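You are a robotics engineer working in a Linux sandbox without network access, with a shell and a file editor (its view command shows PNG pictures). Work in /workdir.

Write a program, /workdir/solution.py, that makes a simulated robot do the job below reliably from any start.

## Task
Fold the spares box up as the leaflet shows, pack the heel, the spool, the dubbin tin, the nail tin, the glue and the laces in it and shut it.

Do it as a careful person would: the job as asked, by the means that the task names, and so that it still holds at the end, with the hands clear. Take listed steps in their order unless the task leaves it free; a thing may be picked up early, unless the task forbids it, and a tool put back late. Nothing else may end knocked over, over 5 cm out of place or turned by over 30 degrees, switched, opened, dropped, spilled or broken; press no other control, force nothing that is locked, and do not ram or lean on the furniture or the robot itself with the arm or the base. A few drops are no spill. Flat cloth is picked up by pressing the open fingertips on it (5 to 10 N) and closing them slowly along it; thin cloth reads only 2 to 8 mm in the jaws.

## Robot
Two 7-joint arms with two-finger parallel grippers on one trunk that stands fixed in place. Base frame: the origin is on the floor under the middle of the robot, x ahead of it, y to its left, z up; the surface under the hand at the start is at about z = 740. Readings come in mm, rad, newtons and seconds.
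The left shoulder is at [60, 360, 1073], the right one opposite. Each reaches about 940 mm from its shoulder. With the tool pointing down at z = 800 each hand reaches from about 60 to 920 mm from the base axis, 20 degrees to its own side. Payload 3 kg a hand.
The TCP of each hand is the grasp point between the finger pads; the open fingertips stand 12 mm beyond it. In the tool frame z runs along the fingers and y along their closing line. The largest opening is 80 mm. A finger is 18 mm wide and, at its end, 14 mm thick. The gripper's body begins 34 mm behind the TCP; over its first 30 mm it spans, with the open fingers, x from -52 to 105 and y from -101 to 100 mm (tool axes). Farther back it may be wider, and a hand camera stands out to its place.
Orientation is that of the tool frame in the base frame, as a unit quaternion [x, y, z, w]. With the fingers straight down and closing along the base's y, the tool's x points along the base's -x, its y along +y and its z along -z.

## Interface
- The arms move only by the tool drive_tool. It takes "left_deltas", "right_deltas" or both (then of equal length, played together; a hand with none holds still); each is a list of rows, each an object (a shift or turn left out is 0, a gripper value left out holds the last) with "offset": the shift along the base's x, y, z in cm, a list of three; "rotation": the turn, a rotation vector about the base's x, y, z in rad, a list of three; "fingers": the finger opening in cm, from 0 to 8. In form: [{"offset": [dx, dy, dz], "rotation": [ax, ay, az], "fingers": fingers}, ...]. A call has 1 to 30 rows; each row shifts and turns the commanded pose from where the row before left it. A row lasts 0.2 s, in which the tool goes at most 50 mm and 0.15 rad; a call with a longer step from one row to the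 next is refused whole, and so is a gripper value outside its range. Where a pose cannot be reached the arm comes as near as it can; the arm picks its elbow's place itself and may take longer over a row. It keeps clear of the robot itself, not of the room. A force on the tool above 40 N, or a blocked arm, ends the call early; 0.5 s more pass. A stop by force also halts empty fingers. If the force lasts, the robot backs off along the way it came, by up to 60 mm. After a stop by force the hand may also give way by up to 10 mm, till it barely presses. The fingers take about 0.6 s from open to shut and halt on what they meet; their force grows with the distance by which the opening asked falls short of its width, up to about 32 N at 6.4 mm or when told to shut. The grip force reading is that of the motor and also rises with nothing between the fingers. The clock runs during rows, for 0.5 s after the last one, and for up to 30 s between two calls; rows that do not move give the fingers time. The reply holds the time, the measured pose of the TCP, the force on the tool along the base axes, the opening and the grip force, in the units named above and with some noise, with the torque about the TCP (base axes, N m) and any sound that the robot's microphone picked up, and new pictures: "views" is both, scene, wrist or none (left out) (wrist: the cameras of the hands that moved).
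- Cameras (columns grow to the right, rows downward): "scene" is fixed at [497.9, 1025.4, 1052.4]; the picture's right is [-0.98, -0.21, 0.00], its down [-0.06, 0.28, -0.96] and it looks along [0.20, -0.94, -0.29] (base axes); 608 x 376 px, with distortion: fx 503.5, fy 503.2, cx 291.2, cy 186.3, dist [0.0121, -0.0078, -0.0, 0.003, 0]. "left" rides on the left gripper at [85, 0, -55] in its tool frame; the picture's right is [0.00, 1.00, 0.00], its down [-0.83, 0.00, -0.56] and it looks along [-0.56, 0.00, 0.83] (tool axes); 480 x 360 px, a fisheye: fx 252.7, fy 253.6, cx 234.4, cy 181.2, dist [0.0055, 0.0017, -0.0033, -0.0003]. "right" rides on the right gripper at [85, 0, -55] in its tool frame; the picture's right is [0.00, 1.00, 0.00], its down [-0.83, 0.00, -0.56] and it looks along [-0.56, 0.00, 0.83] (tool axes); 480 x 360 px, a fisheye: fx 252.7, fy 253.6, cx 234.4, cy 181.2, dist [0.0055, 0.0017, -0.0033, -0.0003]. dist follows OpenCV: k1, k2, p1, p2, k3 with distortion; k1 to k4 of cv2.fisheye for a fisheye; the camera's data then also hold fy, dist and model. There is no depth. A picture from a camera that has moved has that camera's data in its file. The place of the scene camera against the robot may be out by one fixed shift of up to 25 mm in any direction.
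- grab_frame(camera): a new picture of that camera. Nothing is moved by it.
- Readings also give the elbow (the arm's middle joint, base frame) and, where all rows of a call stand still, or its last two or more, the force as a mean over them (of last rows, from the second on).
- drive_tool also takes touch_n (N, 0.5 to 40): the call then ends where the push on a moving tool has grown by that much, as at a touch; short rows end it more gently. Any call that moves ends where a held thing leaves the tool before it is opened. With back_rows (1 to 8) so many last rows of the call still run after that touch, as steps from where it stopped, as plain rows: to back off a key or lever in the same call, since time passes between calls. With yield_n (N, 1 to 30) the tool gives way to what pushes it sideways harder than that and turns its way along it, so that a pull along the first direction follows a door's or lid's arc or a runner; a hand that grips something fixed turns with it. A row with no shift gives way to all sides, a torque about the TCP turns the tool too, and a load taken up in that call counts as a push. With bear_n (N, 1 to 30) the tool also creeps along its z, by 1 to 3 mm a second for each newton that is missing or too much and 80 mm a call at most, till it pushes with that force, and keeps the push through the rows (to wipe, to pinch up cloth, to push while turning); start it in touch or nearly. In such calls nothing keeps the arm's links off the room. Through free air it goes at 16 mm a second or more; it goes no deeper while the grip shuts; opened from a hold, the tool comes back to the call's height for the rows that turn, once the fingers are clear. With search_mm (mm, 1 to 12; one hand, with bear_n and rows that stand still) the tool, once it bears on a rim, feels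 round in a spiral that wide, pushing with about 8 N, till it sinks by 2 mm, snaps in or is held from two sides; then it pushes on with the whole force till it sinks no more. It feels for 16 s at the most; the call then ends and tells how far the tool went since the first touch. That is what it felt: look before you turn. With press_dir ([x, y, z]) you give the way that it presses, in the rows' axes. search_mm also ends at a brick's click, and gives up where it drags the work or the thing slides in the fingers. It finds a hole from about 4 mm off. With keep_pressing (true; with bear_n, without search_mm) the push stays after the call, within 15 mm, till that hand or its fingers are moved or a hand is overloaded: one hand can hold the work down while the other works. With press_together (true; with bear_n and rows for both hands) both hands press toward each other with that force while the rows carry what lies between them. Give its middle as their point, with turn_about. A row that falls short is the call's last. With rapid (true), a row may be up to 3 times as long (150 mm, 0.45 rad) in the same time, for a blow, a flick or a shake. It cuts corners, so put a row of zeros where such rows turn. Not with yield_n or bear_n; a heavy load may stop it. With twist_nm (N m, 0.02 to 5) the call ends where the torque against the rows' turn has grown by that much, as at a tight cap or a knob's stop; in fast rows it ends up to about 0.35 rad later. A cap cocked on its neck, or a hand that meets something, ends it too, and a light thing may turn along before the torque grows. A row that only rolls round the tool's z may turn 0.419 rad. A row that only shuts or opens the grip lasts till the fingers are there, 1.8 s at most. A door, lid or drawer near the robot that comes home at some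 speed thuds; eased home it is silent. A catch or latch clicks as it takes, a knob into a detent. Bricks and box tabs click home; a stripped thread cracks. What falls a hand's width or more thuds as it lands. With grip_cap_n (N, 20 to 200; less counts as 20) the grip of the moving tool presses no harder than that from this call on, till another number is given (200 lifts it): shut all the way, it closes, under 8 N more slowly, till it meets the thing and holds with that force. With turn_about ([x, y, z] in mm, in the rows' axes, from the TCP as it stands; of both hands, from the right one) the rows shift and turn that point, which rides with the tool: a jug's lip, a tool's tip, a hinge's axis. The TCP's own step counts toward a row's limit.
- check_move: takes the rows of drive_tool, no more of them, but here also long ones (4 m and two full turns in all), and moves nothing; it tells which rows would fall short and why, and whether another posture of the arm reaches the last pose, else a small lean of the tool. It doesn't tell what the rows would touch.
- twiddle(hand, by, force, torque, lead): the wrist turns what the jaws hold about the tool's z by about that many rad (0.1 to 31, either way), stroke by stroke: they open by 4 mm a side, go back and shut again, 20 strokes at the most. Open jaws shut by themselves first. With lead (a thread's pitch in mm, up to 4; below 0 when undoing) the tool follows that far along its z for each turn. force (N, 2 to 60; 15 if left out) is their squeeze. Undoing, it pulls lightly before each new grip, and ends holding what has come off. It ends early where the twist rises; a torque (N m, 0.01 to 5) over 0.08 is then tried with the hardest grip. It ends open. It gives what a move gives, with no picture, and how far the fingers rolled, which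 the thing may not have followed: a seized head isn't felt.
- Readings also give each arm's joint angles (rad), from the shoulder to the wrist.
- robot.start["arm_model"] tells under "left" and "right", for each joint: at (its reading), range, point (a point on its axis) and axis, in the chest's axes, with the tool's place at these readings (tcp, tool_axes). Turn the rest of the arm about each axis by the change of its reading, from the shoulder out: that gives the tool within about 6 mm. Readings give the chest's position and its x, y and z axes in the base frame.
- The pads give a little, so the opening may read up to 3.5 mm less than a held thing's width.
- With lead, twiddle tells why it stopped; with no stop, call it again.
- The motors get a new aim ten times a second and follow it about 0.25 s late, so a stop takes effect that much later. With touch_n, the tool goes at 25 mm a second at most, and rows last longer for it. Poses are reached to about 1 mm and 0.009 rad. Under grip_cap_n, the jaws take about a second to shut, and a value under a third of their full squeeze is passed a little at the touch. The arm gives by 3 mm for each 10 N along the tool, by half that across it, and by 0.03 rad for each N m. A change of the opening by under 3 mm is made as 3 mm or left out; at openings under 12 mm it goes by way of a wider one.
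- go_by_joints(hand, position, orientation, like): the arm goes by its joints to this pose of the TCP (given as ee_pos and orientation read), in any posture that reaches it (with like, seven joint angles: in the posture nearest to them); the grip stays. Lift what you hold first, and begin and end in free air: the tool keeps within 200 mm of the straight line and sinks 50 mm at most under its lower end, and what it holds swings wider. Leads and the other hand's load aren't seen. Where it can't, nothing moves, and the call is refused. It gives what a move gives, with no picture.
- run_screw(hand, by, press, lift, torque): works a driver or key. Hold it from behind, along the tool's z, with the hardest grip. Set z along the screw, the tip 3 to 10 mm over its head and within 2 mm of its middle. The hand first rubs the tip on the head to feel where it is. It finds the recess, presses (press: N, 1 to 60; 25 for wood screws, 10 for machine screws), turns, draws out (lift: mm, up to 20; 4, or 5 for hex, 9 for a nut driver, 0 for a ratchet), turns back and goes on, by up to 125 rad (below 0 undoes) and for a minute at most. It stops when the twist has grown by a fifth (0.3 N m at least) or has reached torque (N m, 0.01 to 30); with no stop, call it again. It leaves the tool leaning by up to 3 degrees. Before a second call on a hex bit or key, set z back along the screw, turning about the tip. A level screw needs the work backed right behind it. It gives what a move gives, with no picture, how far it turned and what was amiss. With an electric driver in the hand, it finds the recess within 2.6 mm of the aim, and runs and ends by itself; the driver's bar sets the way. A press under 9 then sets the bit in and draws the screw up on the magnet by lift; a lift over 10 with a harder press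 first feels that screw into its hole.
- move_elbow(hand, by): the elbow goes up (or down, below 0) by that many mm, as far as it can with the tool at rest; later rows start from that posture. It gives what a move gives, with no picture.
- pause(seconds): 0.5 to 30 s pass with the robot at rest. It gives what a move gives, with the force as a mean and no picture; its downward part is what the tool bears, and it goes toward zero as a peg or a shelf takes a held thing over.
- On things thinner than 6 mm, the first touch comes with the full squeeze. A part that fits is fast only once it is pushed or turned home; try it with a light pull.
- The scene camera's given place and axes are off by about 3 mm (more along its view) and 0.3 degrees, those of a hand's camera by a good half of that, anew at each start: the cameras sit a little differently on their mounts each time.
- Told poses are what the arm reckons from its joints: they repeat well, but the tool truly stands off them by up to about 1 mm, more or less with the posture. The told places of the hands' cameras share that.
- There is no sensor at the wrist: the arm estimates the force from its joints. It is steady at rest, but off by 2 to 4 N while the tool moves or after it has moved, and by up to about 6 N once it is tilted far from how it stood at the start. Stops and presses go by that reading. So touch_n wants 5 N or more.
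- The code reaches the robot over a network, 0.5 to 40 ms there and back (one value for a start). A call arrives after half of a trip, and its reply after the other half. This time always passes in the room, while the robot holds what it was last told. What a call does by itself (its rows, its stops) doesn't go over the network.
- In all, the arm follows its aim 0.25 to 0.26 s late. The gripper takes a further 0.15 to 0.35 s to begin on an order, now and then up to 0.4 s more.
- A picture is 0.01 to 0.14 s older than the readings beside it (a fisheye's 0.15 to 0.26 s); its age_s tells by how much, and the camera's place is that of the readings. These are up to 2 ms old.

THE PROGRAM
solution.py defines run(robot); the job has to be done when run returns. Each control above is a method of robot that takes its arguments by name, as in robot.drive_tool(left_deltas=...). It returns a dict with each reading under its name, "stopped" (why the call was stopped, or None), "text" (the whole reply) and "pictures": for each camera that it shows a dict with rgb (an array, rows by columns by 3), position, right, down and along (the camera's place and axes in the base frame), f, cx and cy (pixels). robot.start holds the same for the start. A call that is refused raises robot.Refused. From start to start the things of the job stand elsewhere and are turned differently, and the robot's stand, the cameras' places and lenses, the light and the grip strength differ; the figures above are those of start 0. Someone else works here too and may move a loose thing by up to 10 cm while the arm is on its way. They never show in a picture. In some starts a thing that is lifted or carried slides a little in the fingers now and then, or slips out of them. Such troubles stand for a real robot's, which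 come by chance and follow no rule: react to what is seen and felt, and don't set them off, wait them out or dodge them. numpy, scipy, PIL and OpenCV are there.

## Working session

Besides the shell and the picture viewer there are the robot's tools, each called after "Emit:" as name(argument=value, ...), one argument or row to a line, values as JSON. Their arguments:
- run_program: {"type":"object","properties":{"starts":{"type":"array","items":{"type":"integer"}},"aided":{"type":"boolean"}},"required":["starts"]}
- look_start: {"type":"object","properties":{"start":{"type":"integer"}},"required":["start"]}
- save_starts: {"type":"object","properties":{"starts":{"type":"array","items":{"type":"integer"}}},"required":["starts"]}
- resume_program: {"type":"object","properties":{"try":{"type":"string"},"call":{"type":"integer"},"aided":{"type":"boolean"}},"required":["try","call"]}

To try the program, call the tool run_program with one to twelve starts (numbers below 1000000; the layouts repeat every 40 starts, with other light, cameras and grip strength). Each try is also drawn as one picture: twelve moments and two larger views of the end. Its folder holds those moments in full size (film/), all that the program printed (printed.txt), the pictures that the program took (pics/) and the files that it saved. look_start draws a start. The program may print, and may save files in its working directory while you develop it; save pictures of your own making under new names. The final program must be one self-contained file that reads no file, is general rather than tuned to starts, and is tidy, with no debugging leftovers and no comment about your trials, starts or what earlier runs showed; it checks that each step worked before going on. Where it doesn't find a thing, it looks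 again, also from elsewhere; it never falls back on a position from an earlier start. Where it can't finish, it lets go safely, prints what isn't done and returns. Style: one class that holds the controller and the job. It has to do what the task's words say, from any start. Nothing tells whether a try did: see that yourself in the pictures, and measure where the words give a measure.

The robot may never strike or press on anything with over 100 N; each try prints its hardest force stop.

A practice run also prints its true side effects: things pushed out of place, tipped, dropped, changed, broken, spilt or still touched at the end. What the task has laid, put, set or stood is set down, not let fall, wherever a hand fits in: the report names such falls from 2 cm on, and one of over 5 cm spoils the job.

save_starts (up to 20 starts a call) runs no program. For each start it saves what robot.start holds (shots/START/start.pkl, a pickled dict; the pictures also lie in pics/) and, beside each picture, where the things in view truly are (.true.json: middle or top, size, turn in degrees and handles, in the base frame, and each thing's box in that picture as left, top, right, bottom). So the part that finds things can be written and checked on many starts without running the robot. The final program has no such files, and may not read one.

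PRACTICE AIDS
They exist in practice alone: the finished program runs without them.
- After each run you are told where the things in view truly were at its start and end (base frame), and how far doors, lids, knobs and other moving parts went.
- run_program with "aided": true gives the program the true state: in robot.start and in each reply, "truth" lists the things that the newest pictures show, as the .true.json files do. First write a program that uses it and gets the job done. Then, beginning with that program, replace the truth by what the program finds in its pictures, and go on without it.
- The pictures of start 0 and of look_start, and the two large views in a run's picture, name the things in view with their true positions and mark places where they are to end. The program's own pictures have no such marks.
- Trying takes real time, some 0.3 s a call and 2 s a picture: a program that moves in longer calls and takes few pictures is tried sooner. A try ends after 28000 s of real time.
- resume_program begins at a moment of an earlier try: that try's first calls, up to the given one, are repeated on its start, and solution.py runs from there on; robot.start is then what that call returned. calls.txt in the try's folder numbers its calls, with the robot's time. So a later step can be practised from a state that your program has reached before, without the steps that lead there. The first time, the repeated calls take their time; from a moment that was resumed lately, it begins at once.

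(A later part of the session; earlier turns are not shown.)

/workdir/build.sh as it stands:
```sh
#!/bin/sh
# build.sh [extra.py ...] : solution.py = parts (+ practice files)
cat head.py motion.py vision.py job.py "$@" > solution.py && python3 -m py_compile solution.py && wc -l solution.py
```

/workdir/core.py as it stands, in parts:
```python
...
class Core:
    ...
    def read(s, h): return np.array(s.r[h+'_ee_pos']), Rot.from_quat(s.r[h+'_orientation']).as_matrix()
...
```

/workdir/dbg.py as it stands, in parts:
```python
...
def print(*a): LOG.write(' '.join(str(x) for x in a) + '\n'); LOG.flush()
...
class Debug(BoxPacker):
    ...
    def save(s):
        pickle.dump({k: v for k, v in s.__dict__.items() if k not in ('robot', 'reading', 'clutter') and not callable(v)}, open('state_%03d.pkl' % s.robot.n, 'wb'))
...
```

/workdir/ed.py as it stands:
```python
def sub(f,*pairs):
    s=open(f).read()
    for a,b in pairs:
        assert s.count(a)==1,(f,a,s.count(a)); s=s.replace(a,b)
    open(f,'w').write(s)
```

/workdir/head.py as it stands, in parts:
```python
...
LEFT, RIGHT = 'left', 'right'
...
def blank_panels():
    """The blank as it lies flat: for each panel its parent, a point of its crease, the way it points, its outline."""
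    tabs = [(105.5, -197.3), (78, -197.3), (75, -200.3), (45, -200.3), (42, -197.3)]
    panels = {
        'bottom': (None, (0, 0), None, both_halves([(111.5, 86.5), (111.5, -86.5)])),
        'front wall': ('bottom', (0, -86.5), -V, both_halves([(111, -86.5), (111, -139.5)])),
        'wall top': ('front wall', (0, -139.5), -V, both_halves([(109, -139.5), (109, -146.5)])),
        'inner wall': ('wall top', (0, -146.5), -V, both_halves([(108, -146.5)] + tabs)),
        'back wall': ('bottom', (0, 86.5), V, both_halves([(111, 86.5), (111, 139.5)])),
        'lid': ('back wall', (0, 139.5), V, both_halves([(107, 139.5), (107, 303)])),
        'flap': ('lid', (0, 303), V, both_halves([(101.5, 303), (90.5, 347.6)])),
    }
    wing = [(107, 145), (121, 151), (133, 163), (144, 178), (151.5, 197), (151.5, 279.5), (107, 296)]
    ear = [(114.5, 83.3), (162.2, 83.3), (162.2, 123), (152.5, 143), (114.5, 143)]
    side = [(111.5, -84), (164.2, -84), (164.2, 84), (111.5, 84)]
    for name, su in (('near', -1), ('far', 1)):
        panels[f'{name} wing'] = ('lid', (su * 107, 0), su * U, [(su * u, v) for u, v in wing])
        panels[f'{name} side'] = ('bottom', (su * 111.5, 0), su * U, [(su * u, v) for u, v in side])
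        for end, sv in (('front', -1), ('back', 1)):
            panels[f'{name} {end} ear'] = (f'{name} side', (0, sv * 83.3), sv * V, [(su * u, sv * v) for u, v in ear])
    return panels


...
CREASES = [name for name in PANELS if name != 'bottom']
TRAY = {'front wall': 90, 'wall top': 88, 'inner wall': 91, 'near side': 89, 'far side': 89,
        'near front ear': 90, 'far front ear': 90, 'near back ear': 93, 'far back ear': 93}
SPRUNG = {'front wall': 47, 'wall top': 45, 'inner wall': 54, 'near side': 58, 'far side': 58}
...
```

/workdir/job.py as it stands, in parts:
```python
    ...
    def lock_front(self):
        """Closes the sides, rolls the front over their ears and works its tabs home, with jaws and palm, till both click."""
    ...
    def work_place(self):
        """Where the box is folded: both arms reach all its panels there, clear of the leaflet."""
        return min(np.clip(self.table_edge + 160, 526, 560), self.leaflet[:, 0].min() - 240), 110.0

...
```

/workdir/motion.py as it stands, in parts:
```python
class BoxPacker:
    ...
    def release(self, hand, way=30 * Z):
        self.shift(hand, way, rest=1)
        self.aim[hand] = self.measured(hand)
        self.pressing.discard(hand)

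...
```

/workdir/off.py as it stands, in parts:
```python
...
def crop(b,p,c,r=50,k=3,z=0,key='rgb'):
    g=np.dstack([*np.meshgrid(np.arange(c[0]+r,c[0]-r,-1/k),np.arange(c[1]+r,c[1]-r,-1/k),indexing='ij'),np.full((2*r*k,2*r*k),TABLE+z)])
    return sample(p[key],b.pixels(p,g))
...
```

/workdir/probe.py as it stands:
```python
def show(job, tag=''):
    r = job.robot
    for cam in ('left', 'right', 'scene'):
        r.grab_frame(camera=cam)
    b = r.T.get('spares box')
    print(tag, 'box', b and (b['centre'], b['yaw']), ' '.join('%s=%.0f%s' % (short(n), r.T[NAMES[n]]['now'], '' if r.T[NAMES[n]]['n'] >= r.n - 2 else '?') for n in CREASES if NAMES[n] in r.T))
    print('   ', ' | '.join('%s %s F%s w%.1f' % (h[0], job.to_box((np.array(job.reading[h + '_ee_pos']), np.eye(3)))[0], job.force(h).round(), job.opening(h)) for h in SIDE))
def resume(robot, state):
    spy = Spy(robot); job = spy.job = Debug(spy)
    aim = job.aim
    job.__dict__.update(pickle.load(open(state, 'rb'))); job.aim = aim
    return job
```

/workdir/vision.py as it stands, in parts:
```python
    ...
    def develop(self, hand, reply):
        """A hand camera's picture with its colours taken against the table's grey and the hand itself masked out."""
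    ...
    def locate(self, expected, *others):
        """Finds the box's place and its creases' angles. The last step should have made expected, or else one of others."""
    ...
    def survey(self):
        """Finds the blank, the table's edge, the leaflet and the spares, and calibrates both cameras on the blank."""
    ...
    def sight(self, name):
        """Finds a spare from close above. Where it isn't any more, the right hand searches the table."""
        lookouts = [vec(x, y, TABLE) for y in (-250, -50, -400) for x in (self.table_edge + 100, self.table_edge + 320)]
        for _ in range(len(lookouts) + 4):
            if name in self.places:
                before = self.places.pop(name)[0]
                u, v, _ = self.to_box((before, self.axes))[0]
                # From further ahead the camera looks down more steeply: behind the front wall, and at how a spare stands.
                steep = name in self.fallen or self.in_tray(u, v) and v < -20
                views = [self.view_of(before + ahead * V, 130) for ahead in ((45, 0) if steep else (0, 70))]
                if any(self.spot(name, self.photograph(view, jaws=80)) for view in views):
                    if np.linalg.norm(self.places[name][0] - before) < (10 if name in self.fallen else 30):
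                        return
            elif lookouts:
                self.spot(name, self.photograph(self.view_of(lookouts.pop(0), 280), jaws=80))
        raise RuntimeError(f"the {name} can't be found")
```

```bash
cd /workdir && python - <<'E'
from PIL import Image, ImageDraw
d='runs/087_start238/pics/'
names=['218','282','318','519']
W=Image.new('RGB',(960*2,720*2))
import glob
ims=[]
for a,b in (('190','191'),('218','219'),('282','283'),('318','319')):
    ims+= [Image.open(d+a+'_left.png'),Image.open(d+b+'_right.png')]
W=Image.new('RGB',(480*4,360*2))
for i,im in enumerate(ims):
    W.paste(im,((i//2)*480,(i%2)*360))
W.save('/tmp/m.png')
E
cat rebuild.py; cat t25.py; cat dbg.py; cat tr.sh; cat x1.py | head -50
```

```text
# rebuild.py RUNDIR START X Y : state (calibration + packed tray) of an unaided try, from its saved pictures
exec(open('off.py').read())
import json
d,s,X,Y=sys.argv[1],sys.argv[2],float(sys.argv[3]),float(sys.argv[4])
class Rob: start=pickle.load(open(f'shots/{s}/start.pkl','rb'))
b=BoxPacker(Rob); files=sorted(glob.glob(d+'/pics/*.png'))[3:]
def photograph(views,jaws=0):
    out=[]
    for hand in views:
        f=files.pop(0); assert hand in f
        pic={k:(np.array(v) if isinstance(v,list) else v) for k,v in json.load(open(f[:-3]+'json')).items()}; pic['rgb']=cv2.imread(f)[...,::-1].copy()
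        b.reading=dict(b.reading,**{hand+'_width':jaws}); out.append(b.develop(hand,{'pictures':{hand:pic}}))
    return out
b.photograph=photograph; b.survey(); print(b.shape['x'],b.shape['y'],b.mount,b.table_edge,b.leaflet[:,0].min())
b.adopt({**b.shape,**TRAY,'x':X,'y':Y,'yaw':0,'back wall':43,'lid':6,'near wing':95,'far wing':95,'flap':60},np.zeros(100))
b.settled={*TRAY,'near wing','far wing','flap'}
pickle.dump({k:v for k,v in b.__dict__.items() if k not in ('robot','reading','clutter') and not callable(v)},open(d+'/state.pkl','wb'))
exec(open('off.py').read())
import json
d,s='runs/084_start226','226'
class Rob: start=pickle.load(open(f'shots/{s}/start.pkl','rb'))
b=BoxPacker(Rob); files=sorted(glob.glob(d+'/pics/*.png'))[3:]
def load(f,hand,jaws):
    pic={k:(np.array(v) if isinstance(v,list) else v) for k,v in json.load(open(f[:-3]+'json')).items()}; pic['rgb']=cv2.imread(f)[...,::-1].copy()
    b.reading=dict(b.reading,**{hand+'_width':jaws}); return b.develop(hand,{'pictures':{hand:pic}})
def photograph(views,jaws=0):
    return [load(files.pop(0),hand,jaws) for hand in views]
b.photograph=photograph; b.survey(); print(b.shape['x'],b.shape['y'],b.mount,b.table_edge,b.grey)
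lefts=[f for f in files if 'left' in f]
def show(): print({''.join(w[0] for w in k.split()):round(v) for k,v in b.shape.items() if abs(v)>3})
exp=[({},),({'x':560,'y':110,'yaw':0},),({'near front ear':14,'near back ear':14},),({'far front ear':14,'far back ear':14},)]+[({'near front ear':90,'far front ear':90},{'near front ear':90})]*5
print(len(lefts)); tiles=[]
for f,e in zip(lefts,exp):
    i=files.index(f); pics=[load(f,'left',0),load(files[i+1],'right',0)]
    if 'x' in e[0]: b.shape.update(e[0]); e=({},)
    b.photograph_box=lambda *a: pics
    b.locate(*e); show()
    if len(tiles)<2 and len(e)>1:
        for p in pics:
            im=np.clip(p['rgb']*1.5,0,255).astype(np.uint8).copy(); m=np.dstack([p['card']*255,p['card']*255,(~p['clear'])*255]).astype(np.uint8)
            for poly in np.split(b.pixels(p,folded(b.shape)[1]),RIM_ENDS): cv2.polylines(m,[np.round(poly).astype(np.int32)],True,(255,0,0),1)
            tiles.append(np.hstack([im,m]))
cv2.imwrite('/tmp/a.png',np.vstack(tiles)[...,::-1])


# ---- practice only ----
import sys, time, pickle, traceback
np.set_printoptions(precision=1, suppress=True, linewidth=200)
LOG = open('log.txt', 'w')
def print(*a): LOG.write(' '.join(str(x) for x in a) + '\n'); LOG.flush()
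NAMES = {n: 'spares box ' + {'flap': 'lid flap'}.get(n, n.replace('near', 'left').replace('far', 'right').replace('wing', 'lid wing')) for n in CREASES}
def short(n): return ''.join(w[0] for w in n.split()).upper() + ('l' if n == 'flap' else '')
def fk(m, q):
    P = np.array(m['point'], float); A = np.array(m['axis'], float); t = np.array(m['tcp'], float); R = np.array(m['tool_axes'], float).T
    for i in range(7):
        r = Rotation.from_rotvec(A[i]/np.linalg.norm(A[i])*(q[i]-m['at'][i])).as_matrix(); o = P[i].copy()
        P[i+1:] = (P[i+1:]-o) @ r.T + o; A[i+1:] = A[i+1:] @ r.T; t = r @ (t-o) + o; R = r @ R
    return P + (0, 0, 1073), A, t + (0, 0, 1073), R
def seg(a, b, c, d):
    s = np.linspace(0, 1, 15)[:, None]; X = a+(b-a)*s; Y = c+(d-c)*s
    return np.linalg.norm(X[:, None]-Y[None], axis=2).min()
def pts(m, q):
    P,A,t,R=fk(m,q); z=R[:,2]; x=R[:,0]; y=R[:,1]
    return dict(fore=(P[3],P[4]), j7=(t-z*250,t-z*110), w6=(P[4]-A[5]*60,P[4]+A[5]*60), l6=(P[4],t-z*207), bulge=(t-z*135+y*55,)*2, hand=(t-z*70-y*75,t-z*70+y*75), cam=(t-z*62+x*92,)*2)
RAD=dict(fore=60,j7=48,w6=55,l6=55,bulge=35,hand=35,cam=22)
def clear(M, r):
    key = [k for k in r if k.startswith('left_joint')][0][4:]
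    a,b=pts(M['left'],r['left'+key]),pts(M['right'],r['right'+key])
    return sorted((round(seg(*a[i],*b[j])-RAD[i]-RAD[j]),i,j) for i in a for j in b)[:2], np.round(r['left'+key],2).tolist(), np.round(r['right'+key],2).tolist()
class Spy:
    def __init__(s, robot): s.r = robot; s.start = robot.start; s.Refused = robot.Refused; s.T = {}; s.n = 0; s.note(robot.start); s.last = robot.start; s.M = robot.start.get('arm_model') or __import__('json').load(open('/workdir/runs/043_start20/model.json'))
    def note(s, r):
        for t in r.get('truth', []): s.T[t['name']] = dict(t, n=s.n)
        return r
    def grab_frame(s, **k): s.n += 1; return s.note(s.r.grab_frame(**k))
    def go_by_joints(s, **k):
        s.n += 1; r = s.r.go_by_joints(**k); TR.write('%d %.0f untwist:0 %s %s\n' % (s.n, r['time_s'], k['hand'], r['stopped'] or '')); JT.write('%d %s\n' % (s.n, clear(s.M, r))); return r
    def drive_tool(s, **k):
        s.n += 1; r = s.last = s.r.drive_tool(**k)
        f = sys._getframe(1)
        while f.f_code.co_name in ('drive', 'move', 'shift', 'stay', 'travel', 'press', 'release', 'carry', 'slide'): f = f.f_back
        stop = r['stopped'] or ''
        TR.write('%d %.0f %s:%d %s %s %s\n' % (s.n, r['time_s'], f.f_code.co_name, f.f_lineno, ' | '.join('%s %s F%s w%.1f' % (h[0], s.job.to_box((np.array(r[h + '_ee_pos']), np.eye(3)))[0], (s.job.axes.T @ r[h + '_ft_force']).round(), r[h + '_width']) for h in SIDE if h + '_deltas' in k), stop[:60], r.get('heard') or '')); TR.flush()
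        c = clear(s.M, r); JT.write('%d %s\n' % (s.n, c)); JT.flush()
        if stop and 'as was asked' not in stop: print('  STOP call', s.n, f.f_code.co_name, stop[:120])
        if r.get('heard'): print('  heard', r['heard'], f.f_code.co_name)
        return r
TR = open('trace.txt', 'w'); JT = open('joints.txt', 'w')
class Debug(BoxPacker):
    def develop(s, hand, reply):
        p = BoxPacker.develop(s, hand, reply); p['n'] = s.robot.n
        with open('pics.pkl', 'ab') as f: pickle.dump((s.robot.n, hand, s.reading[hand + '_width'], reply['pictures'][hand], dict(s.robot.T), sys._getframe(3).f_code.co_name), f)
        return p
    def save(s):
        pickle.dump({k: v for k, v in s.__dict__.items() if k not in ('robot', 'reading', 'clutter') and not callable(v)}, open('state_%03d.pkl' % s.robot.n, 'wb'))
    def adopt(s, shape, misses):
        ok = BoxPacker.adopt(s, shape, misses); T = s.robot.T; b = T.get('spares box')
        txt = ' '.join('%s=%.0f' % (short(n), shape[n]) + ('(%.0f)' % T[NAMES[n]]['now'] if T.get(NAMES[n], {'n': -9})['n'] >= s.robot.n - 1 else '') for n in CREASES if abs(shape[n]) > 4 or abs(T.get(NAMES[n], {}).get('now', 0)) > 4)
        print('%d %.0fs' % (s.robot.n, s.reading['time_s']), 'box' if ok else 'REJECT', '%.0f %.0f %.1f' % (shape['x'], shape['y'], shape['yaw']), 'err %.1f %.1f %.1f' % (shape['x'] - b['centre'][0], shape['y'] - b['centre'][1], shape['yaw'] - b['yaw']) if b else '', 'n%d m%.2f' % (len(misses), np.median(abs(misses))), txt)
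        s.save(); return ok
    def map_table(s, *a):
        BoxPacker.map_table(s, *a); l = s.robot.T.get('leaflet')
        print('edge', s.table_edge, 'leaflet', s.leaflet[:, 0].min(), l and (l['centre'][0] - 96, l['yaw']), 'mount', s.mount[LEFT], s.mount[RIGHT])
    def missed(s, hand):
        m = BoxPacker.missed(s, hand)
        if m > 4 and not s.reading['stopped'] and sys._getframe(1).f_locals.get('options', {}).get('bear_n') is None:
            d = [{'offset': list((s.aim[hand][0] - s.measured(hand)[0]) / 10), 'rotation': list(Rotation.from_matrix(s.aim[hand][1] @ s.measured(hand)[1].T).as_rotvec())}]
            s.robot.n += 1; why = s.robot.r.check_move(**{hand + '_deltas': d})['text'][:140].replace('\n', ' ')
            print('  MISS call', s.robot.n - 1, hand, '%.0f' % m, why)
        return m
    def find(s, name, upended, picture):
        r = BoxPacker.find(s, name, upended, picture); s.shares = getattr(s, 'shares', []) + ['%s%.2f' % ('^' * upended, r[0])]; return r
    def spot(s, name, pictures):
        s.shares = []; ok = BoxPacker.spot(s, name, pictures); t = s.robot.T.get(name)
        print('  %d spot' % s.robot.n, name, *s.shares, s.places[name][0][:2] if ok else 'NONE', ('err %s %.0f' % (s.places[name][0][:2] - t['centre'][:2], (s.places[name][1] - t['yaw'] + 45) % 90 - 45) if ok else t['centre']) if t else '', 'z%.0f' % (t['centre'][2] - 740) if t and name in s.fallen else '', 'UP' * (name in s.upended))
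        return ok
    def step(s, what, *a):
        print('STEP', what, s.robot.n); return BoxPacker.step(s, what, *a)
    def withdraw(s):
        print('  withdraw', s.robot.n, repr(sys.exc_info()[1])[:110]); BoxPacker.withdraw(s)
def run(robot):
    spy = Spy(robot); job = spy.job = Debug(spy)
    try: job.run()
    except Exception: print(traceback.format_exc())
    print('END %.0fs cpu %.0fs' % (job.reading['time_s'], time.process_time()))
#!/bin/sh
for d in runs/$1_*; do echo "${d#runs/} $(grep -c '^STEP shut' $d/log.txt) $(tail -2 $d/log.txt | tr '\n' ' ')"; grep "withdraw\|While\|REJECT\|Stopped\|Trace\|STOP" $d/log.txt | grep -v "_front stopped in row .* the held" | cut -c1-130; done
def run(robot):
    job = resume(robot, '/workdir/runs/069_start71/state_414.pkl'); self = job
    plan = [103, 128, 128]
    real = job.tuck_flap
    def tuck(gape, most):
        m = plan.pop(0) if plan else None
        show(job, 'before')
        ok = real(gape, m or most); show(job, 'tuck %s %s -> %s' % (gape, m or most, ok)); return ok
    job.tuck_flap = tuck
    n = [0]; shut = job.shut
    def sh():
        n[0] += 1
        if n[0] > 2: raise ValueError('enough')
        shut()
    job.shut = sh
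    try:
        job.shut_box()
        job.robot.r.pause(seconds=25); show(job, 'later')
    except Exception as e: print(repr(e))
```

View /tmp/m.png

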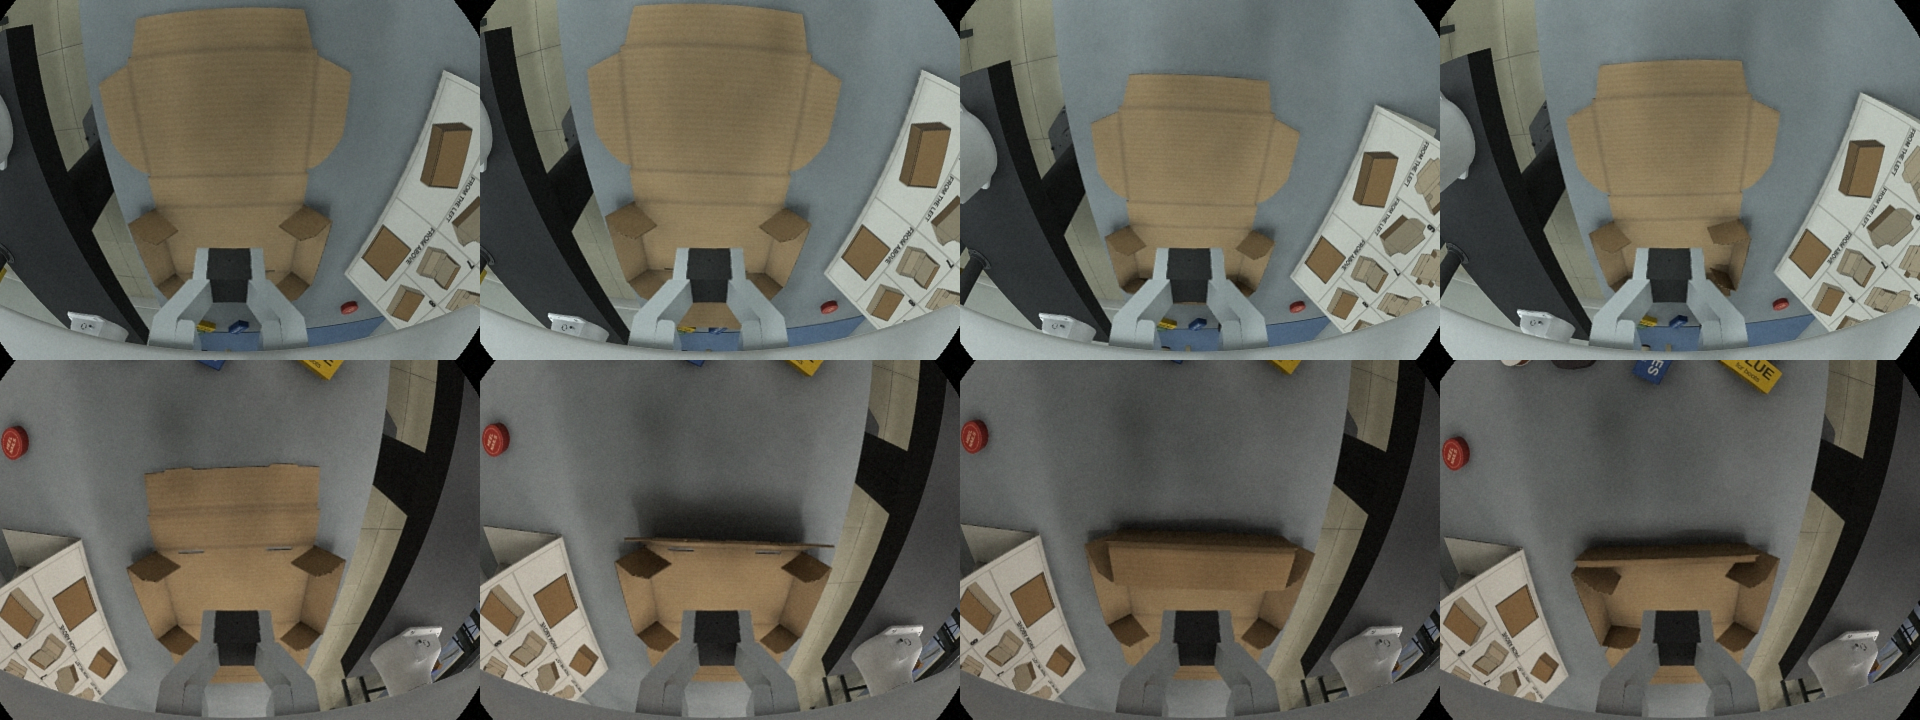

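```bash
cd /workdir && cat probe.py; cat off.py; cat ed.py; ls runs | tail -30 | tr '\n' ' '; grep -n "def lock_front" -A18 job.py
```

```text
def show(job, tag=''):
    r = job.robot
    for cam in ('left', 'right', 'scene'):
        r.grab_frame(camera=cam)
    b = r.T.get('spares box')
    print(tag, 'box', b and (b['centre'], b['yaw']), ' '.join('%s=%.0f%s' % (short(n), r.T[NAMES[n]]['now'], '' if r.T[NAMES[n]]['n'] >= r.n - 2 else '?') for n in CREASES if NAMES[n] in r.T))
    print('   ', ' | '.join('%s %s F%s w%.1f' % (h[0], job.to_box((np.array(job.reading[h + '_ee_pos']), np.eye(3)))[0], job.force(h).round(), job.opening(h)) for h in SIDE))
def resume(robot, state):
    spy = Spy(robot); job = spy.job = Debug(spy)
    aim = job.aim
    job.__dict__.update(pickle.load(open(state, 'rb'))); job.aim = aim
    return job
import pickle,glob,sys
exec(open('head.py').read()+open('motion.py').read()+open('vision.py').read()+open('job.py').read())
np.set_printoptions(precision=1,suppress=True,linewidth=200)
class R: pass
def records(d):
    out=[]
    with open(d+'/pics.pkl','rb') as f:
        while True:
            try: out.append(pickle.load(f))
            except EOFError: return out
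def job_of(d,n=None):
    fs=sorted(glob.glob(d+'/state_*.pkl')); f=[x for x in fs if n is None or int(x[-7:-4])<=n] or fs[:1]
    b=BoxPacker.__new__(BoxPacker); b.__dict__.update(pickle.load(open(f[-1],'rb'))); return b
def dev(b,rec):
    n,hand,w,pic,T=rec[:5]; b.reading={hand+'_width':w}
    p=b.develop(hand,{'pictures':{hand:pic}}); p['T']=T; p['n']=n; return p
def crop(b,p,c,r=50,k=3,z=0,key='rgb'):
    g=np.dstack([*np.meshgrid(np.arange(c[0]+r,c[0]-r,-1/k),np.arange(c[1]+r,c[1]-r,-1/k),indexing='ij'),np.full((2*r*k,2*r*k),TABLE+z)])
    return sample(p[key],b.pixels(p,g))
def topix(c,r,k,pts): return np.stack([(c[1]+r-pts[:,1])*k,(c[0]+r-pts[:,0])*k],1)
def sub(f,*pairs):
    s=open(f).read()
    for a,b in pairs:
        assert s.count(a)==1,(f,a,s.count(a)); s=s.replace(a,b)
    open(f,'w').write(s)
083_start214 083_start215 083_start216 083_start217 083_start218 083_start219 084_start220 084_start221 084_start222 084_start223 084_start224 084_start225 084_start226 084_start227 084_start228 084_start229 084_start230 084_start231 087_start226 087_start232 087_start233 087_start234 087_start235 087_start236 087_start237 087_start238 087_start239 087_start240 087_start241 087_start500 378:    def lock_front(self):
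379-        """Closes the sides, rolls the front over their ears and works its tabs home, with jaws and palm, till both click."""
380-        self.close_sides()
381-        self.clicks = 0
382-        for _ in range(3):
383-            with suppress(RuntimeError):
384-                self.roll_front()
385-                for push in (26, 28, 30, 30):
386-                    self.squeeze_front()
387-                    self.move(RIGHT, (vec(0, -83, 28), posture(0)), pace=3)
388-                    self.shift(RIGHT, -20 * Z, pace=1.5, touch_n=push)
389-                    if self.clicks >= 2:
390-                        break
391-            self.back_off(RIGHT)
392-            self.move(RIGHT, at(vec(0, -200, 150), posture(0)))
393-            if self.clicks >= 2:
394-                return
395-            self.press(LEFT, 20)
396-
```

Emit:
save_starts(
  starts=[238,239,222],
)

```text
shots/238: start.pkl, pics/000_scene.true.json, pics/000_right.true.json, pics/000_left.true.json
shots/239: start.pkl, pics/000_scene.true.json, pics/000_right.true.json, pics/000_left.true.json
shots/222: start.pkl, pics/000_scene.true.json, pics/000_right.true.json, pics/000_left.true.json
```

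```bash
cd /workdir && cat > t28.py <<'E'
# t28.py RUNDIR START UPTO : replay the box fits of an unaided try offline, saving a state at each look
exec(open('off.py').read())
import json
d,s=sys.argv[1],sys.argv[2]
class Rob: start=pickle.load(open(f'shots/{s}/start.pkl','rb'))
b=BoxPacker(Rob); files=sorted(glob.glob(d+'/pics/*.png'))[3:]
def load(f,hand,jaws):
    pic={k:(np.array(v) if isinstance(v,list) else v) for k,v in json.load(open(f[:-3]+'json')).items()}; pic['rgb']=cv2.imread(f)[...,::-1].copy()
    b.reading=dict(b.reading,**{hand+'_width':jaws}); return b.develop(hand,{'pictures':{hand:pic}})
b.photograph=lambda views,jaws=0:[load(files.pop(0),hand,jaws) for hand in views]
b.survey(); print(b.shape['x'],b.shape['y'],b.mount,b.table_edge,b.leaflet[:,0].min(),b.work_place())
lefts=[f for f in files if 'left' in f]
X,Y=b.work_place()
exp=[({},),({'x':max(X,b.table_edge+152),'y':110,'yaw':0},),({'near front ear':14,'near back ear':14},),({'x':X,'y':110,'yaw':0},),({'far front ear':14,'far back ear':14},)]
plan={'m':[({},)],'s':None}
seq=sys.argv[3].split(',')
E={'l':({},),'ne':({'near front ear':14,'near back ear':14},),'fe':({'far front ear':14,'far back ear':14},),'F':({'near front ear':90,'far front ear':90},),'B':({'near back ear':90,'far back ear':90},),
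   'fs':({'far side':53},),'ns':({'near side':53},),'fw':({'front wall':48,'wall top':2},),'lock':(TRAY,SPRUNG)}
for f,k in zip(lefts,seq):
    i=files.index(f); pics=[load(f,'left',0),load(files[i+1],'right',0)]
    if k=='s1': b.shape.update(x=max(X,b.table_edge+152),y=110,yaw=0); k='l'
    if k=='s2': b.shape.update(x=X,y=110,yaw=0); k='l'
    b.photograph_box=lambda *a: pics
    try: b.locate(*E[k])
    except RuntimeError as e: print(e)
    print(f[-12:],k,' '.join('%s=%.1f'%(''.join(w[0] for w in k.split()),v) for k,v in b.shape.items() if abs(v)>3 or k=='yaw'))
    pickle.dump({k:v for k,v in b.__dict__.items() if k not in ('robot','reading','clutter') and not callable(v)},open(d+'/state_p%s.pkl'%f[-12:-9],'wb'))
E
python t28.py runs/087_start238 238 l,s1,ne,fe,F,B,fs,ns,fw,lock,lock,lock,lock,lock
```

```text
506.3372537682852 210.8656557759848 {'left': array([ 1.2,  0.6, -2.2, -0. ,  0.3, -0.1]), 'right': array([ 0.1, -2.4, -0.4, -0.1,  0.3, -0.1])} 300.0 714.07776 (np.float32(474.07776), 110.0)
059_left.png l x=506.3 y=211.1 y=1.1
077_left.png l x=474.6 y=108.4 y=0.3
093_left.png ne nfe=13.3 nbe=13.1 x=474.2 y=107.9 y=0.7
110_left.png fe nfe=13.6 nbe=12.8 ffe=18.6 fbe=14.0 x=473.7 y=106.5 y=0.7
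133_left.png F nfe=85.0 nbe=12.9 ffe=86.1 fbe=14.0 x=474.6 y=107.5 y=0.5
155_left.png B nfe=84.6 nbe=93.7 ffe=85.9 fbe=94.4 x=475.3 y=107.3 y=0.7
173_left.png fs nfe=84.5 nbe=95.4 fs=50.2 ffe=85.7 fbe=94.2 x=474.3 y=108.4 y=1.5
190_left.png ns ns=49.2 nfe=84.3 nbe=95.2 fs=50.4 ffe=85.5 fbe=94.0 x=476.5 y=108.6 y=2.1
218_left.png fw fw=46.3 wt=10.4 ns=47.7 nfe=84.3 nbe=95.2 fs=50.3 ffe=85.2 fbe=93.9 x=470.9 y=115.1 y=-2.7
282_left.png lock fw=67.6 wt=8.9 ns=42.7 nfe=84.3 nbe=94.7 fs=41.7 ffe=85.0 fbe=93.6 x=474.0 y=93.8 y=-2.6
318_left.png lock fw=67.2 wt=45.0 iw=54.0 ns=45.3 nfe=84.1 nbe=94.5 fs=78.6 ffe=85.0 fbe=93.3 x=486.7 y=91.7 y=1.9
519_left.png lock fw=68.2 wt=45.0 iw=54.0 ns=44.8 nfe=84.0 nbe=94.4 fs=79.9 ffe=84.9 fbe=93.0 x=475.3 y=91.6 y=1.5
718_left.png lock fw=67.5 wt=45.0 iw=54.0 ns=44.7 nfe=83.9 nbe=94.2 fs=79.3 ffe=84.8 fbe=92.7 x=464.8 y=90.1 y=1.4
914_left.png lock fw=67.8 wt=45.0 iw=54.0 ns=46.5 nfe=83.9 nbe=94.0 fs=78.8 ffe=84.7 fbe=92.4 x=454.1 y=88.5 y=1.0
```

```bash
cd /workdir && cat > x4.py <<'E'
def run(robot):
    job = resume(robot, '/workdir/runs/087_start238/state_p218.pkl')
    for name in ('close_sides', 'roll_front', 'squeeze_front', 'back_off'):
        def wrap(f=getattr(job, name), name=name):
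            def g(*a):
                show(job, 'before ' + name + ' clicks %d' % job.clicks); f(*a); show(job, 'after ' + name + ' clicks %d' % job.clicks)
            return g
        setattr(job, name, wrap())
    try:
        job.lock_front(); show(job, 'locked')
        job.release(LEFT); show(job, 'released')
        job.locate(TRAY, SPRUNG)
    except Exception as e: print(traceback.format_exc())
E
./build.sh dbg.py probe.py x4.py
```

```text
1489 solution.py
```

Emit:
resume_program(
  try="087_start238",
  call=182,
  aided=true,
)

```text
start 238: the program ran to its end; ended at 440 s after 66 calls; force stops 0; side effects: none; picture: runs/089_start238/film.png
truly, at the start (base frame, mm): spares box middle [507.0, 212.0, 741.0], turned 1.0 degrees; heel middle [467.0, -140.0, 748.0], turned -30.0 degrees; spares box inside top [507.0, 214.0, 743.0], turned 1.0 degrees; spool middle [611.0, -97.0, 751.0], turned -90.0 degrees; dubbin tin middle [479.0, -48.0, 748.0], turned 2.0 degrees; nail tin middle [785.0, -158.0, 748.0], turned -133.0 degrees; glue middle [400.0, -223.0, 749.0], turned 149.0 degrees; laces middle [494.0, -232.0, 749.0], turned 61.0 degrees; spares box front wall middle [509.0, 99.0, 741.0], turned to -0.0 degrees (shut 90.0, open 0.0); spares box back wall middle [505.0, 325.0, 741.0], turned to -0.0 degrees (shut 90.0, open 0.0); spares box right side middle [645.0, 214.0, 741.0], turned to 0.0 degrees (shut 90.0, open 0.0); spares box left side middle [369.0, 209.0, 741.0], turned to 0.0 degrees (shut 90.0, open 0.0); spares box wall top middle [510.0, 69.0, 741.0], turned to -0.0 degrees (shut 90.0, open 0.0); spares box inner wall middle [510.0, 39.0, 741.0], turned to -0.0 degrees (shut 90.0, open 0.0); spares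 box right front ear middle [647.0, 102.0, 741.0], turned to -0.0 degrees (shut 90.0, open 0.0); spares box right back ear middle [643.0, 327.0, 741.0], turned to 0.0 degrees (shut 90.0, open 0.0)
truly, at the end (base frame, mm): spares box middle [473.0, 116.0, 741.0], turned -3.0 degrees; heel middle [585.0, -252.0, 748.0], turned -90.0 degrees; spares box inside top [473.0, 118.0, 743.0], turned -3.0 degrees; spool middle [652.0, -263.0, 751.0], turned -90.0 degrees; dubbin tin middle [378.0, -258.0, 748.0], turned -27.0 degrees; nail tin middle [785.0, -158.0, 748.0], turned -133.0 degrees; glue middle [400.0, -223.0, 749.0], turned 149.0 degrees; laces middle [494.0, -232.0, 749.0], turned 61.0 degrees; spares box wall top middle [469.0, 32.0, 795.0], turned to 88.6 degrees (shut 90.0, open 0.0); spares box front wall middle [469.0, 29.0, 768.0], turned to 89.5 degrees (shut 90.0, open 0.0); spares box inner wall middle [469.0, 36.0, 769.0], turned to 90.6 degrees (shut 90.0, open 0.0); spares box right front ear middle [551.0, 29.0, 768.0], turned to 89.6 degrees (shut 90.0, open 0.0); spares box left front ear middle [386.0, 36.0, 768.0], turned to 89.6 degrees (shut 90.0, open 0.0); spares box lid flap middle [487.0, 440.0, 742.0], turned to 0.0 degrees (shut 90.0, open 0.0); spares box lid middle [483.0, 337.0, 742.0], turned to -0.1 degrees (shut 90.0, open 0.0); spares box right side middle [584.0, 111.0, 768.0], turned to 89.1 degrees (shut 90.0, open 0.0)
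truly, parts that move: spares box front wall turns from 90 (shut) to 0 (open) degrees: -0 at the start, -0 to 90.5 on the way, 89.5 at the end; spares box back wall turns from 90 (shut) to 0 (open) degrees: -0 at the start, -0.8 to 2.6 on the way, 0.1 at the end; spares box right side turns from 90 (shut) to 0 (open) degrees: 0 at the start, -0.1 to 92 on the way, 89.1 at the end; spares box left side turns from 90 (shut) to 0 (open) degrees: 0 at the start, -0.2 to 91.5 on the way, 89.3 at the end; spares box wall top turns from 90 (shut) to 0 (open) degrees: -0 at the start, -0 to 98.1 on the way, 88.6 at the end; spares box inner wall turns from 90 (shut) to 0 (open) degrees: -0 at the start, -0 to 111 on the way, 90.6 at the end; spares box right front ear turns from 90 (shut) to 0 (open) degrees: -0 at the start, -0 to 166.6 on the way, 89.6 at the end; spares box right back ear turns from 90 (shut) to 0 (open) degrees: 0 at the start, 0 to 166.3 on the way, 92.2 at the end
```

```bash
cd /workdir && cat runs/089_start238/log.txt | cut -c1-200; cat runs/089_start238/trace.txt | cut -c1-150; echo; sed -n 183,241p runs/087_start238/calls.txt | awk '{printf "%s:%s ",$1,$2}'
```

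```text
before close_sides clicks 0 box ([471.0, 116.0, 741.0], -3.0) FW=48 WT=7 IW=1 BW=0 L=-0 Fl=0 NFE=85 FFE=86
    l [ -1.4 234.3 230. ] F[-0.  1.  0.] w0.0 | r [  18.8 -204.1  229.9] F[-1.  0. -0.] w0.0
after close_sides clicks 0 box ([472.0, 116.0, 741.0], -3.0) FW=48? WT=7 IW=1 BW=0 L=-0 Fl=0? NS=91 NFE=85? NBE=95 FS=90 FFE=86? FBE=91
    l [-0.7 84.6 17.6] F[-4.  3. 21.] w0.0 | r [ -60.6 -204.4  125.7] F[ 0. -0. -0.] w0.0
before roll_front clicks 0 box ([472.0, 116.0, 741.0], -3.0) FW=48? WT=7 IW=1 BW=0 L=-0 Fl=0? NS=91 NFE=85? NBE=95 FS=90 FFE=86? FBE=91
    l [-0.7 84.6 17.6] F[-4.  3. 21.] w0.0 | r [ -60.6 -204.4  125.7] F[ 0. -0. -0.] w0.0
  STOP call 21 roll_front stopped in row 13 (right hand): the held thing left the tool; the commanded pose is now the measured one
after roll_front clicks 0 box ([473.0, 118.0, 741.0], -2.0) FW=88 WT=97 IW=45 BW=0 L=-0? Fl=0? NS=91 NFE=90 NBE=101 FS=90? FFE=90 FBE=95
    l [-0.6 85.1 17. ] F[-2.  3. 20.] w0.0 | r [  0.1 -71.8  45.3] F[1. 2. 0.] w29.0
before squeeze_front clicks 0 box ([473.0, 118.0, 741.0], -2.0) FW=88 WT=97 IW=45 BW=0 L=-0? Fl=0? NS=91 NFE=90 NBE=101 FS=90? FFE=90 FBE=95
    l [-0.6 85.1 17. ] F[-2.  3. 20.] w0.0 | r [  0.1 -71.8  45.3] F[1. 2. 0.] w29.0
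  heard click, click squeeze_front
after squeeze_front clicks 2 box ([473.0, 116.0, 741.0], -3.0) FW=90 WT=82 IW=98 BW=0 L=-0 Fl=0? NS=91 NFE=90 NBE=99 FS=91 FFE=90? FBE=93
    l [-0.3 84.1 17. ] F[-0.  0. 20.] w0.0 | r [  1.  -82.4  37.4] F[1. 0. 0.] w22.1
before back_off clicks 2 box ([473.0, 116.0, 741.0], -3.0) FW=90 WT=89 IW=91 BW=0 L=-0 Fl=0? NS=91 NFE=90 NBE=99 FS=91 FFE=90? FBE=93
    l [-0.3 84.2 17. ] F[-1.  0. 20.] w0.0 | r [  0.6 -82.2  21.9] F[-0. -2.  2.] w22.1
after back_off clicks 2 box ([473.0, 116.0, 741.0], -3.0) FW=90 WT=89 IW=91 BW=0 L=-0 Fl=0? NW=0 NS=92 NFE=90? NBE=99 FS=91 FFE=90? FBE=93
    l [-0.3 84.2 17. ] F[ 0.  2. 19.] w0.0 | r [  -0.6 -123.4  149.7] F[ 0. -1. -1.] w32.2
locked box ([473.0, 116.0, 741.0], -3.0) FW=90? WT=89 IW=91 BW=0 L=-0 Fl=0? NW=0? NS=92 NFE=90? NBE=99 FS=91 FFE=90? FBE=92
    l [-0.2 84.2 17.1] F[-1.  1. 21.] w0.0 | r [  -0.9 -200.4  161.7] F[ 2.  0. -1.] w32.2
released box ([473.0, 116.0, 741.0], -3.0) FW=90? WT=89 IW=91 BW=0 L=-0 Fl=0? NW=0? NS=89 NFE=90? NBE=95 FS=89 FFE=90? FBE=92
    l [-2.6 84.4 38.4] F[-0.  1. -0.] w0.0 | r [  -0.5 -200.4  161.6] F[ 1. -1. -1.] w32.2
66 440s box 472 115 -2.5 err -1.0 -1.2 0.5 n222 m0.25 FW=86(90) WT=88(89) IW=91(91) NS=90 NFE=84(90) NBE=93 FS=90(89) FFE=90 FBE=93
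4 369 close_sides:1153 l [39.5 88.3 65. ] F[-0. -0. -0.] w0.0  
5 372 close_sides:1154 r [-120.8  -83.6   81.7] F[ 0. -0. -1.] w0.0  
6 374 close_sides:1156 l [23.7 88.  58.8] F[0. 0. 3.] w0.0 | r [-103.5  -82.8   77.5] F[-1. -0.  5.] w0.0  
7 376 close_sides:1156 l [ 8.8 87.6 47.7] F[0. 1. 5.] w0.0 | r [-87.9 -82.8  73.5] F[ 0. -0.  4.] w0.0  
8 379 close_sides:1156 l [-1.  84.8 17.8] F[-0.  2.  7.] w0.0 | r [-73.1 -82.   67. ] F[-3.  2.  5.] w0.0  
9 380 close_sides:1159 l [-0.8 84.7 17.7] F[-3.  3. 20.] w0.0  
10 381 close_sides:1160 r [-81.8 -83.8  88.8] F[ 2. -0. -2.] w0.0  
11 383 close_sides:1161 r [ -60.6 -204.4  125.7] F[ 0. -0. -0.] w0.0  
18 386 roll_front:1172 r [  -0.2 -216.3   72.5] F[-1.  0. -1.] w50.2  
19 393 roll_front:1173 r [  0.3 -70.   74.1] F[-1. -5.  1.] w56.2  
20 395 roll_front:1173 r [  0.4 -63.3  59.6] F[-1. -3.  4.] w52.9  
21 399 roll_front:1177 r [  0.1 -71.8  45.3] F[1. 2. 0.] w29.0 stopped in row 13 (right hand): the held thing left the tool 
28 401 squeeze_front:1186 r [  1.1 -74.8  41.3] F[2. 3. 5.] w25.2  
29 402 squeeze_front:1186 r [  0.8 -75.3  38.5] F[2. 4. 6.] w22.9  
30 404 squeeze_front:1186 r [  0.6 -75.8  38. ] F[0. 8. 6.] w20.2  
31 405 squeeze_front:1186 r [  0.6 -77.   38. ] F[1. 9. 5.] w18.9  
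32 407 squeeze_front:1186 r [  0.4 -79.9  38.7] F[-1.  9.  7.] w16.2  
33 408 squeeze_front:1187 r [  0.4 -80.   38.7] F[-2.  9.  7.] w15.7  
34 410 squeeze_front:1191 r [  0.5 -82.1  39. ] F[-0.  3. 10.] w12.4  
35 412 squeeze_front:1191 r [  0.8 -81.8  39.1] F[-4. -4. 13.] w9.7  
36 414 squeeze_front:1191 r [  0.8 -82.2  38.8] F[-2.  5. 11.] w9.0  
37 416 squeeze_front:1191 r [  0.9 -82.5  38.5] F[-1. 13.  8.] w10.4  
38 419 squeeze_front:1191 r [  1.  -81.9  37.5] F[-2.  1. 10.] w9.7  click, click
39 420 squeeze_front:1191 r [  1.1 -82.4  37.3] F[-2.  7.  9.] w9.2  
40 422 squeeze_front:1194 r [  1.1 -82.3  37.2] F[-2. -0.  0.] w9.2 stopped in row 7 (right hand): the force on the tool changed 
41 424 squeeze_front:1195 r [  1.  -82.4  37.4] F[1. 0. 0.] w22.1  
45 425 lock_front:1206 r [  0.1 -83.   27.4] F[ 0. -0. -0.] w22.1  
46 429 lock_front:1207 r [  0.6 -82.2  21.9] F[-0. -2.  2.] w22.1 stopped in row 14 (right hand): the force on the tool change 
50 430 back_off:490 r [ -0.  -83.1  22.1] F[ 1. -1.  2.] w32.2  
51 432 back_off:491 r [ -0.4 -83.3  81.4] F[-1.  0. -2.] w32.2  
52 433 back_off:493 r [  -0.6 -123.4  149.7] F[ 0. -1. -1.] w32.2  
56 434 lock_front:1211 r [  -0.9 -200.4  161.7] F[ 2.  0. -1.] w32.2  
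60 435 run:1487 l [-2.6 84.4 38.4] F[-0.  1. -0.] w0.0  
64 440 photograph:626 l [ -5.1 300.8 269.9] F[ 1.  0. -0.] w0.0 | r [  17.3 -199.9  229.4] F[ 0. -2. -0.] w0.0  

183:369.3 184:371.7 185:374.0 186:376.3 187:379.0 188:380.4 189:381.5 190:383.2 191:385.7 192:392.6 193:394.5 194:397.7 195:399.2 196:401.1 197:402.6 198:403.7 199:405.4 200:407.0 201:408.5 202:410.0 203:411.9 204:413.7 205:415.4 206:416.3 207:417.2 208:418.5 209:420.6 210:425.7 211:428.8 212:430.6 213:432.2 214:434.0 215:436.5 216:438.4 217:439.9 218:442.1 219:444.8 220:446.5 221:448.4 222:451.5 223:453.3 224:455.3 225:456.8 226:457.7 227:458.6 228:460.0 229:462.1 230:467.5 231:470.6 232:472.0 233:474.4 234:475.9 235:476.8 236:477.9 237:479.3 238:480.2 239:484.9 240:484.9 241:485.0 
```

```bash
cd /workdir && python - <<'E'
from ed import sub
sub('t28.py',("    b.photograph_box=lambda *a: pics\n","    if k=='lock': b.shape.update(SPRUNG)\n    b.photograph_box=lambda *a: pics\n"))
E
python t28.py runs/087_start238 238 l,s1,ne,fe,F,B,fs,ns,fw,lock,lock,lock | tail -4
python - <<'E'
from PIL import Image
d='/workdir/runs/087_start238/'
W=Image.new('RGB',(1600,1100))
W.paste(Image.open(d+'pics/283_right.png').crop((100,140,366,300)).resize((800,480),Image.LANCZOS),(0,0))
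W.paste(Image.open(d+'pics/319_right.png').crop((100,140,366,300)).resize((800,480),Image.LANCZOS),(800,0))
W.paste(Image.open(d+'film/05_374s.png').resize((800,495)),(0,500))
W.paste(Image.open(d+'film/06_574s.png').resize((800,495)),(800,500))
W.save('/tmp/m.png')
E
sed -n 241,275p runs/087_start238/calls.txt | awk '{printf "%s:%s ",$1,$2}'
```

```text
218_left.png fw fw=46.3 wt=10.4 ns=47.7 nfe=84.3 nbe=95.2 fs=50.3 ffe=85.2 fbe=93.9 x=470.9 y=115.1 y=-2.7
282_left.png lock fw=68.6 wt=45.0 iw=54.0 ns=42.6 nfe=84.3 nbe=94.7 fs=41.8 ffe=85.0 fbe=93.6 x=474.1 y=93.8 y=-2.6
318_left.png lock fw=67.2 wt=45.0 iw=54.0 ns=45.3 nfe=84.1 nbe=94.5 fs=78.6 ffe=85.0 fbe=93.3 x=486.7 y=91.7 y=1.9
519_left.png lock fw=85.9 wt=88.0 iw=91.0 ns=44.2 nfe=89.9 nbe=93.1 fs=80.2 ffe=89.8 fbe=92.7 x=475.5 y=91.6 y=1.6
241:485.0 242:488.1 243:490.3 244:492.6 245:494.9 246:497.6 247:498.9 248:500.1 249:501.8 250:504.9 251:509.7 252:513.1 253:514.4 254:516.1 255:517.6 256:519.0 257:521.1 258:522.4 259:523.7 260:525.2 261:528.0 262:529.7 263:531.6 264:533.2 265:534.3 266:537.5 267:539.3 268:540.8 269:541.7 270:543.4 271:544.3 272:549.8 273:549.8 274:549.8 275:552.6 
```

View /tmp/m.png

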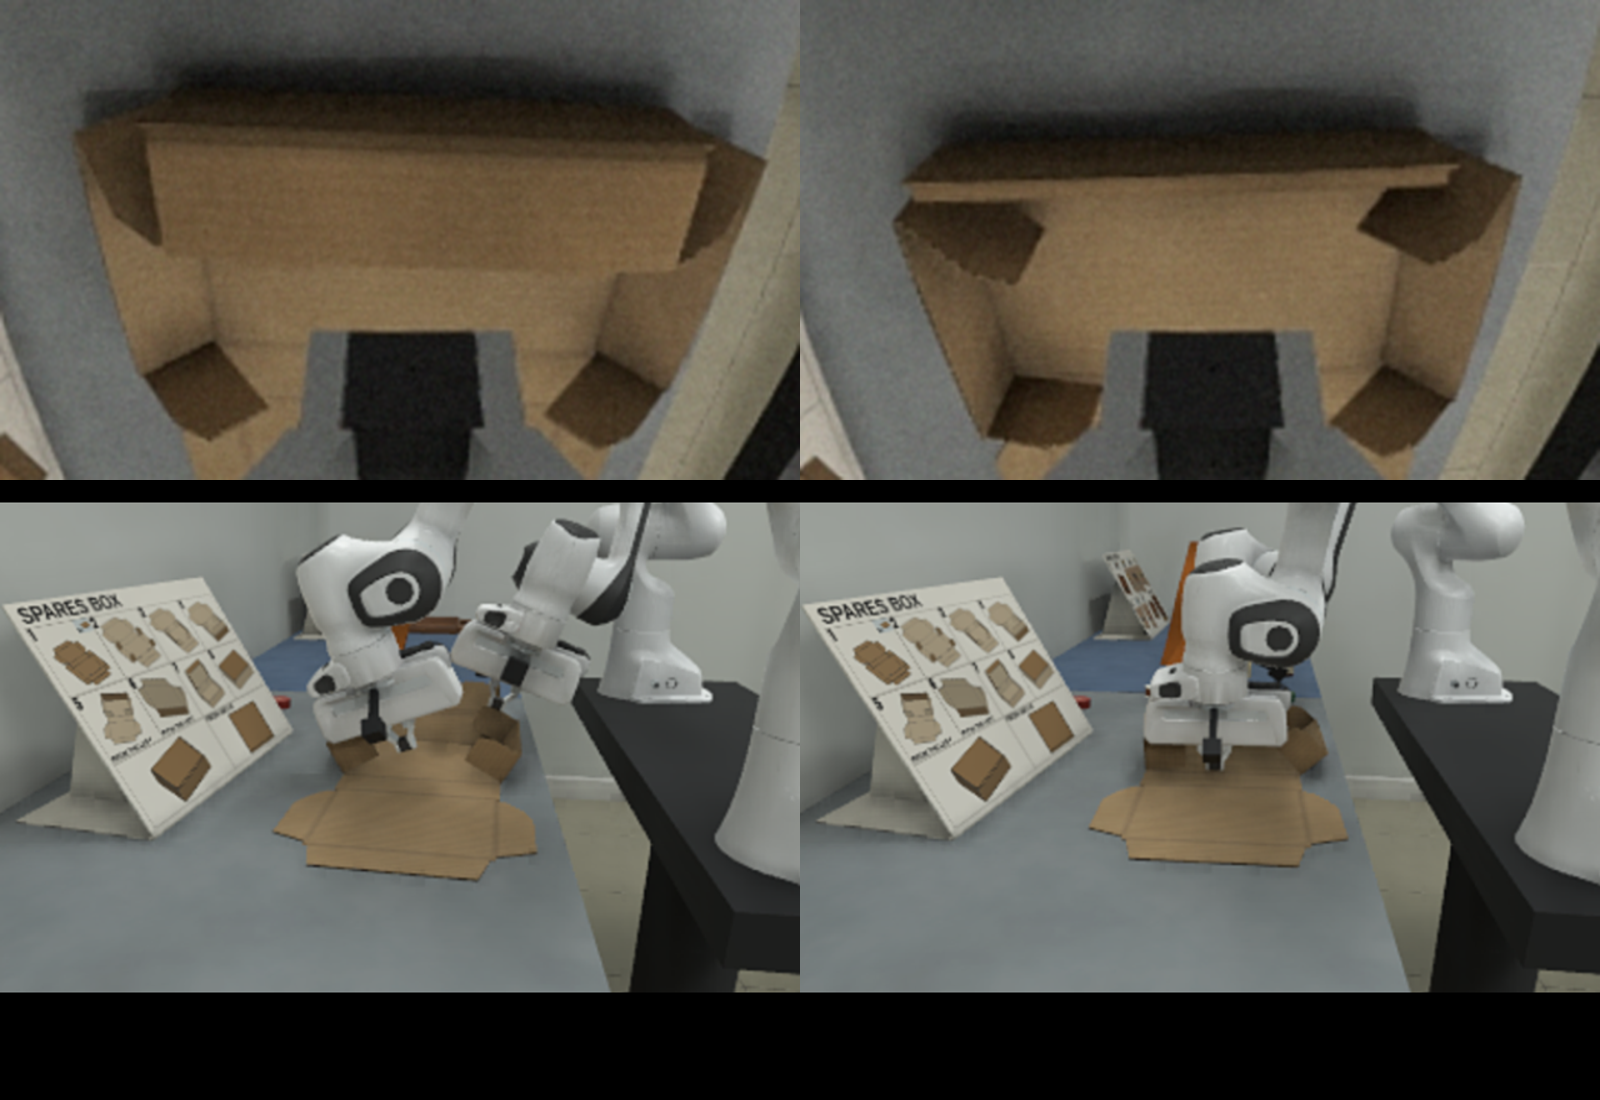

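```bash
cd /workdir && cat > x4.py <<'E'
def run(robot):
    job = resume(robot, '/workdir/runs/087_start238/state_p218.pkl')
    print(robot.start['text'][:300])
    job.pressing.add(LEFT); job.shape.update(SPRUNG)
    show(job, 'at resume')
    for name in ('roll_front', 'squeeze_front', 'back_off'):
        def wrap(f=getattr(job, name), name=name):
            def g(*a):
                if name == 'roll_front' and not hasattr(job, 'once'):
                    job.once = 1; return
                try: f(*a)
                finally: show(job, 'after ' + name + ' clicks %d' % job.clicks)
            return g
        setattr(job, name, wrap())
    job.close_sides = lambda: None
    try:
        job.lock_front(); show(job, 'locked')
        job.release(LEFT); show(job, 'released')
    except Exception as e: print(traceback.format_exc())
E
./build.sh dbg.py probe.py x4.py
```

```text
1495 solution.py
```

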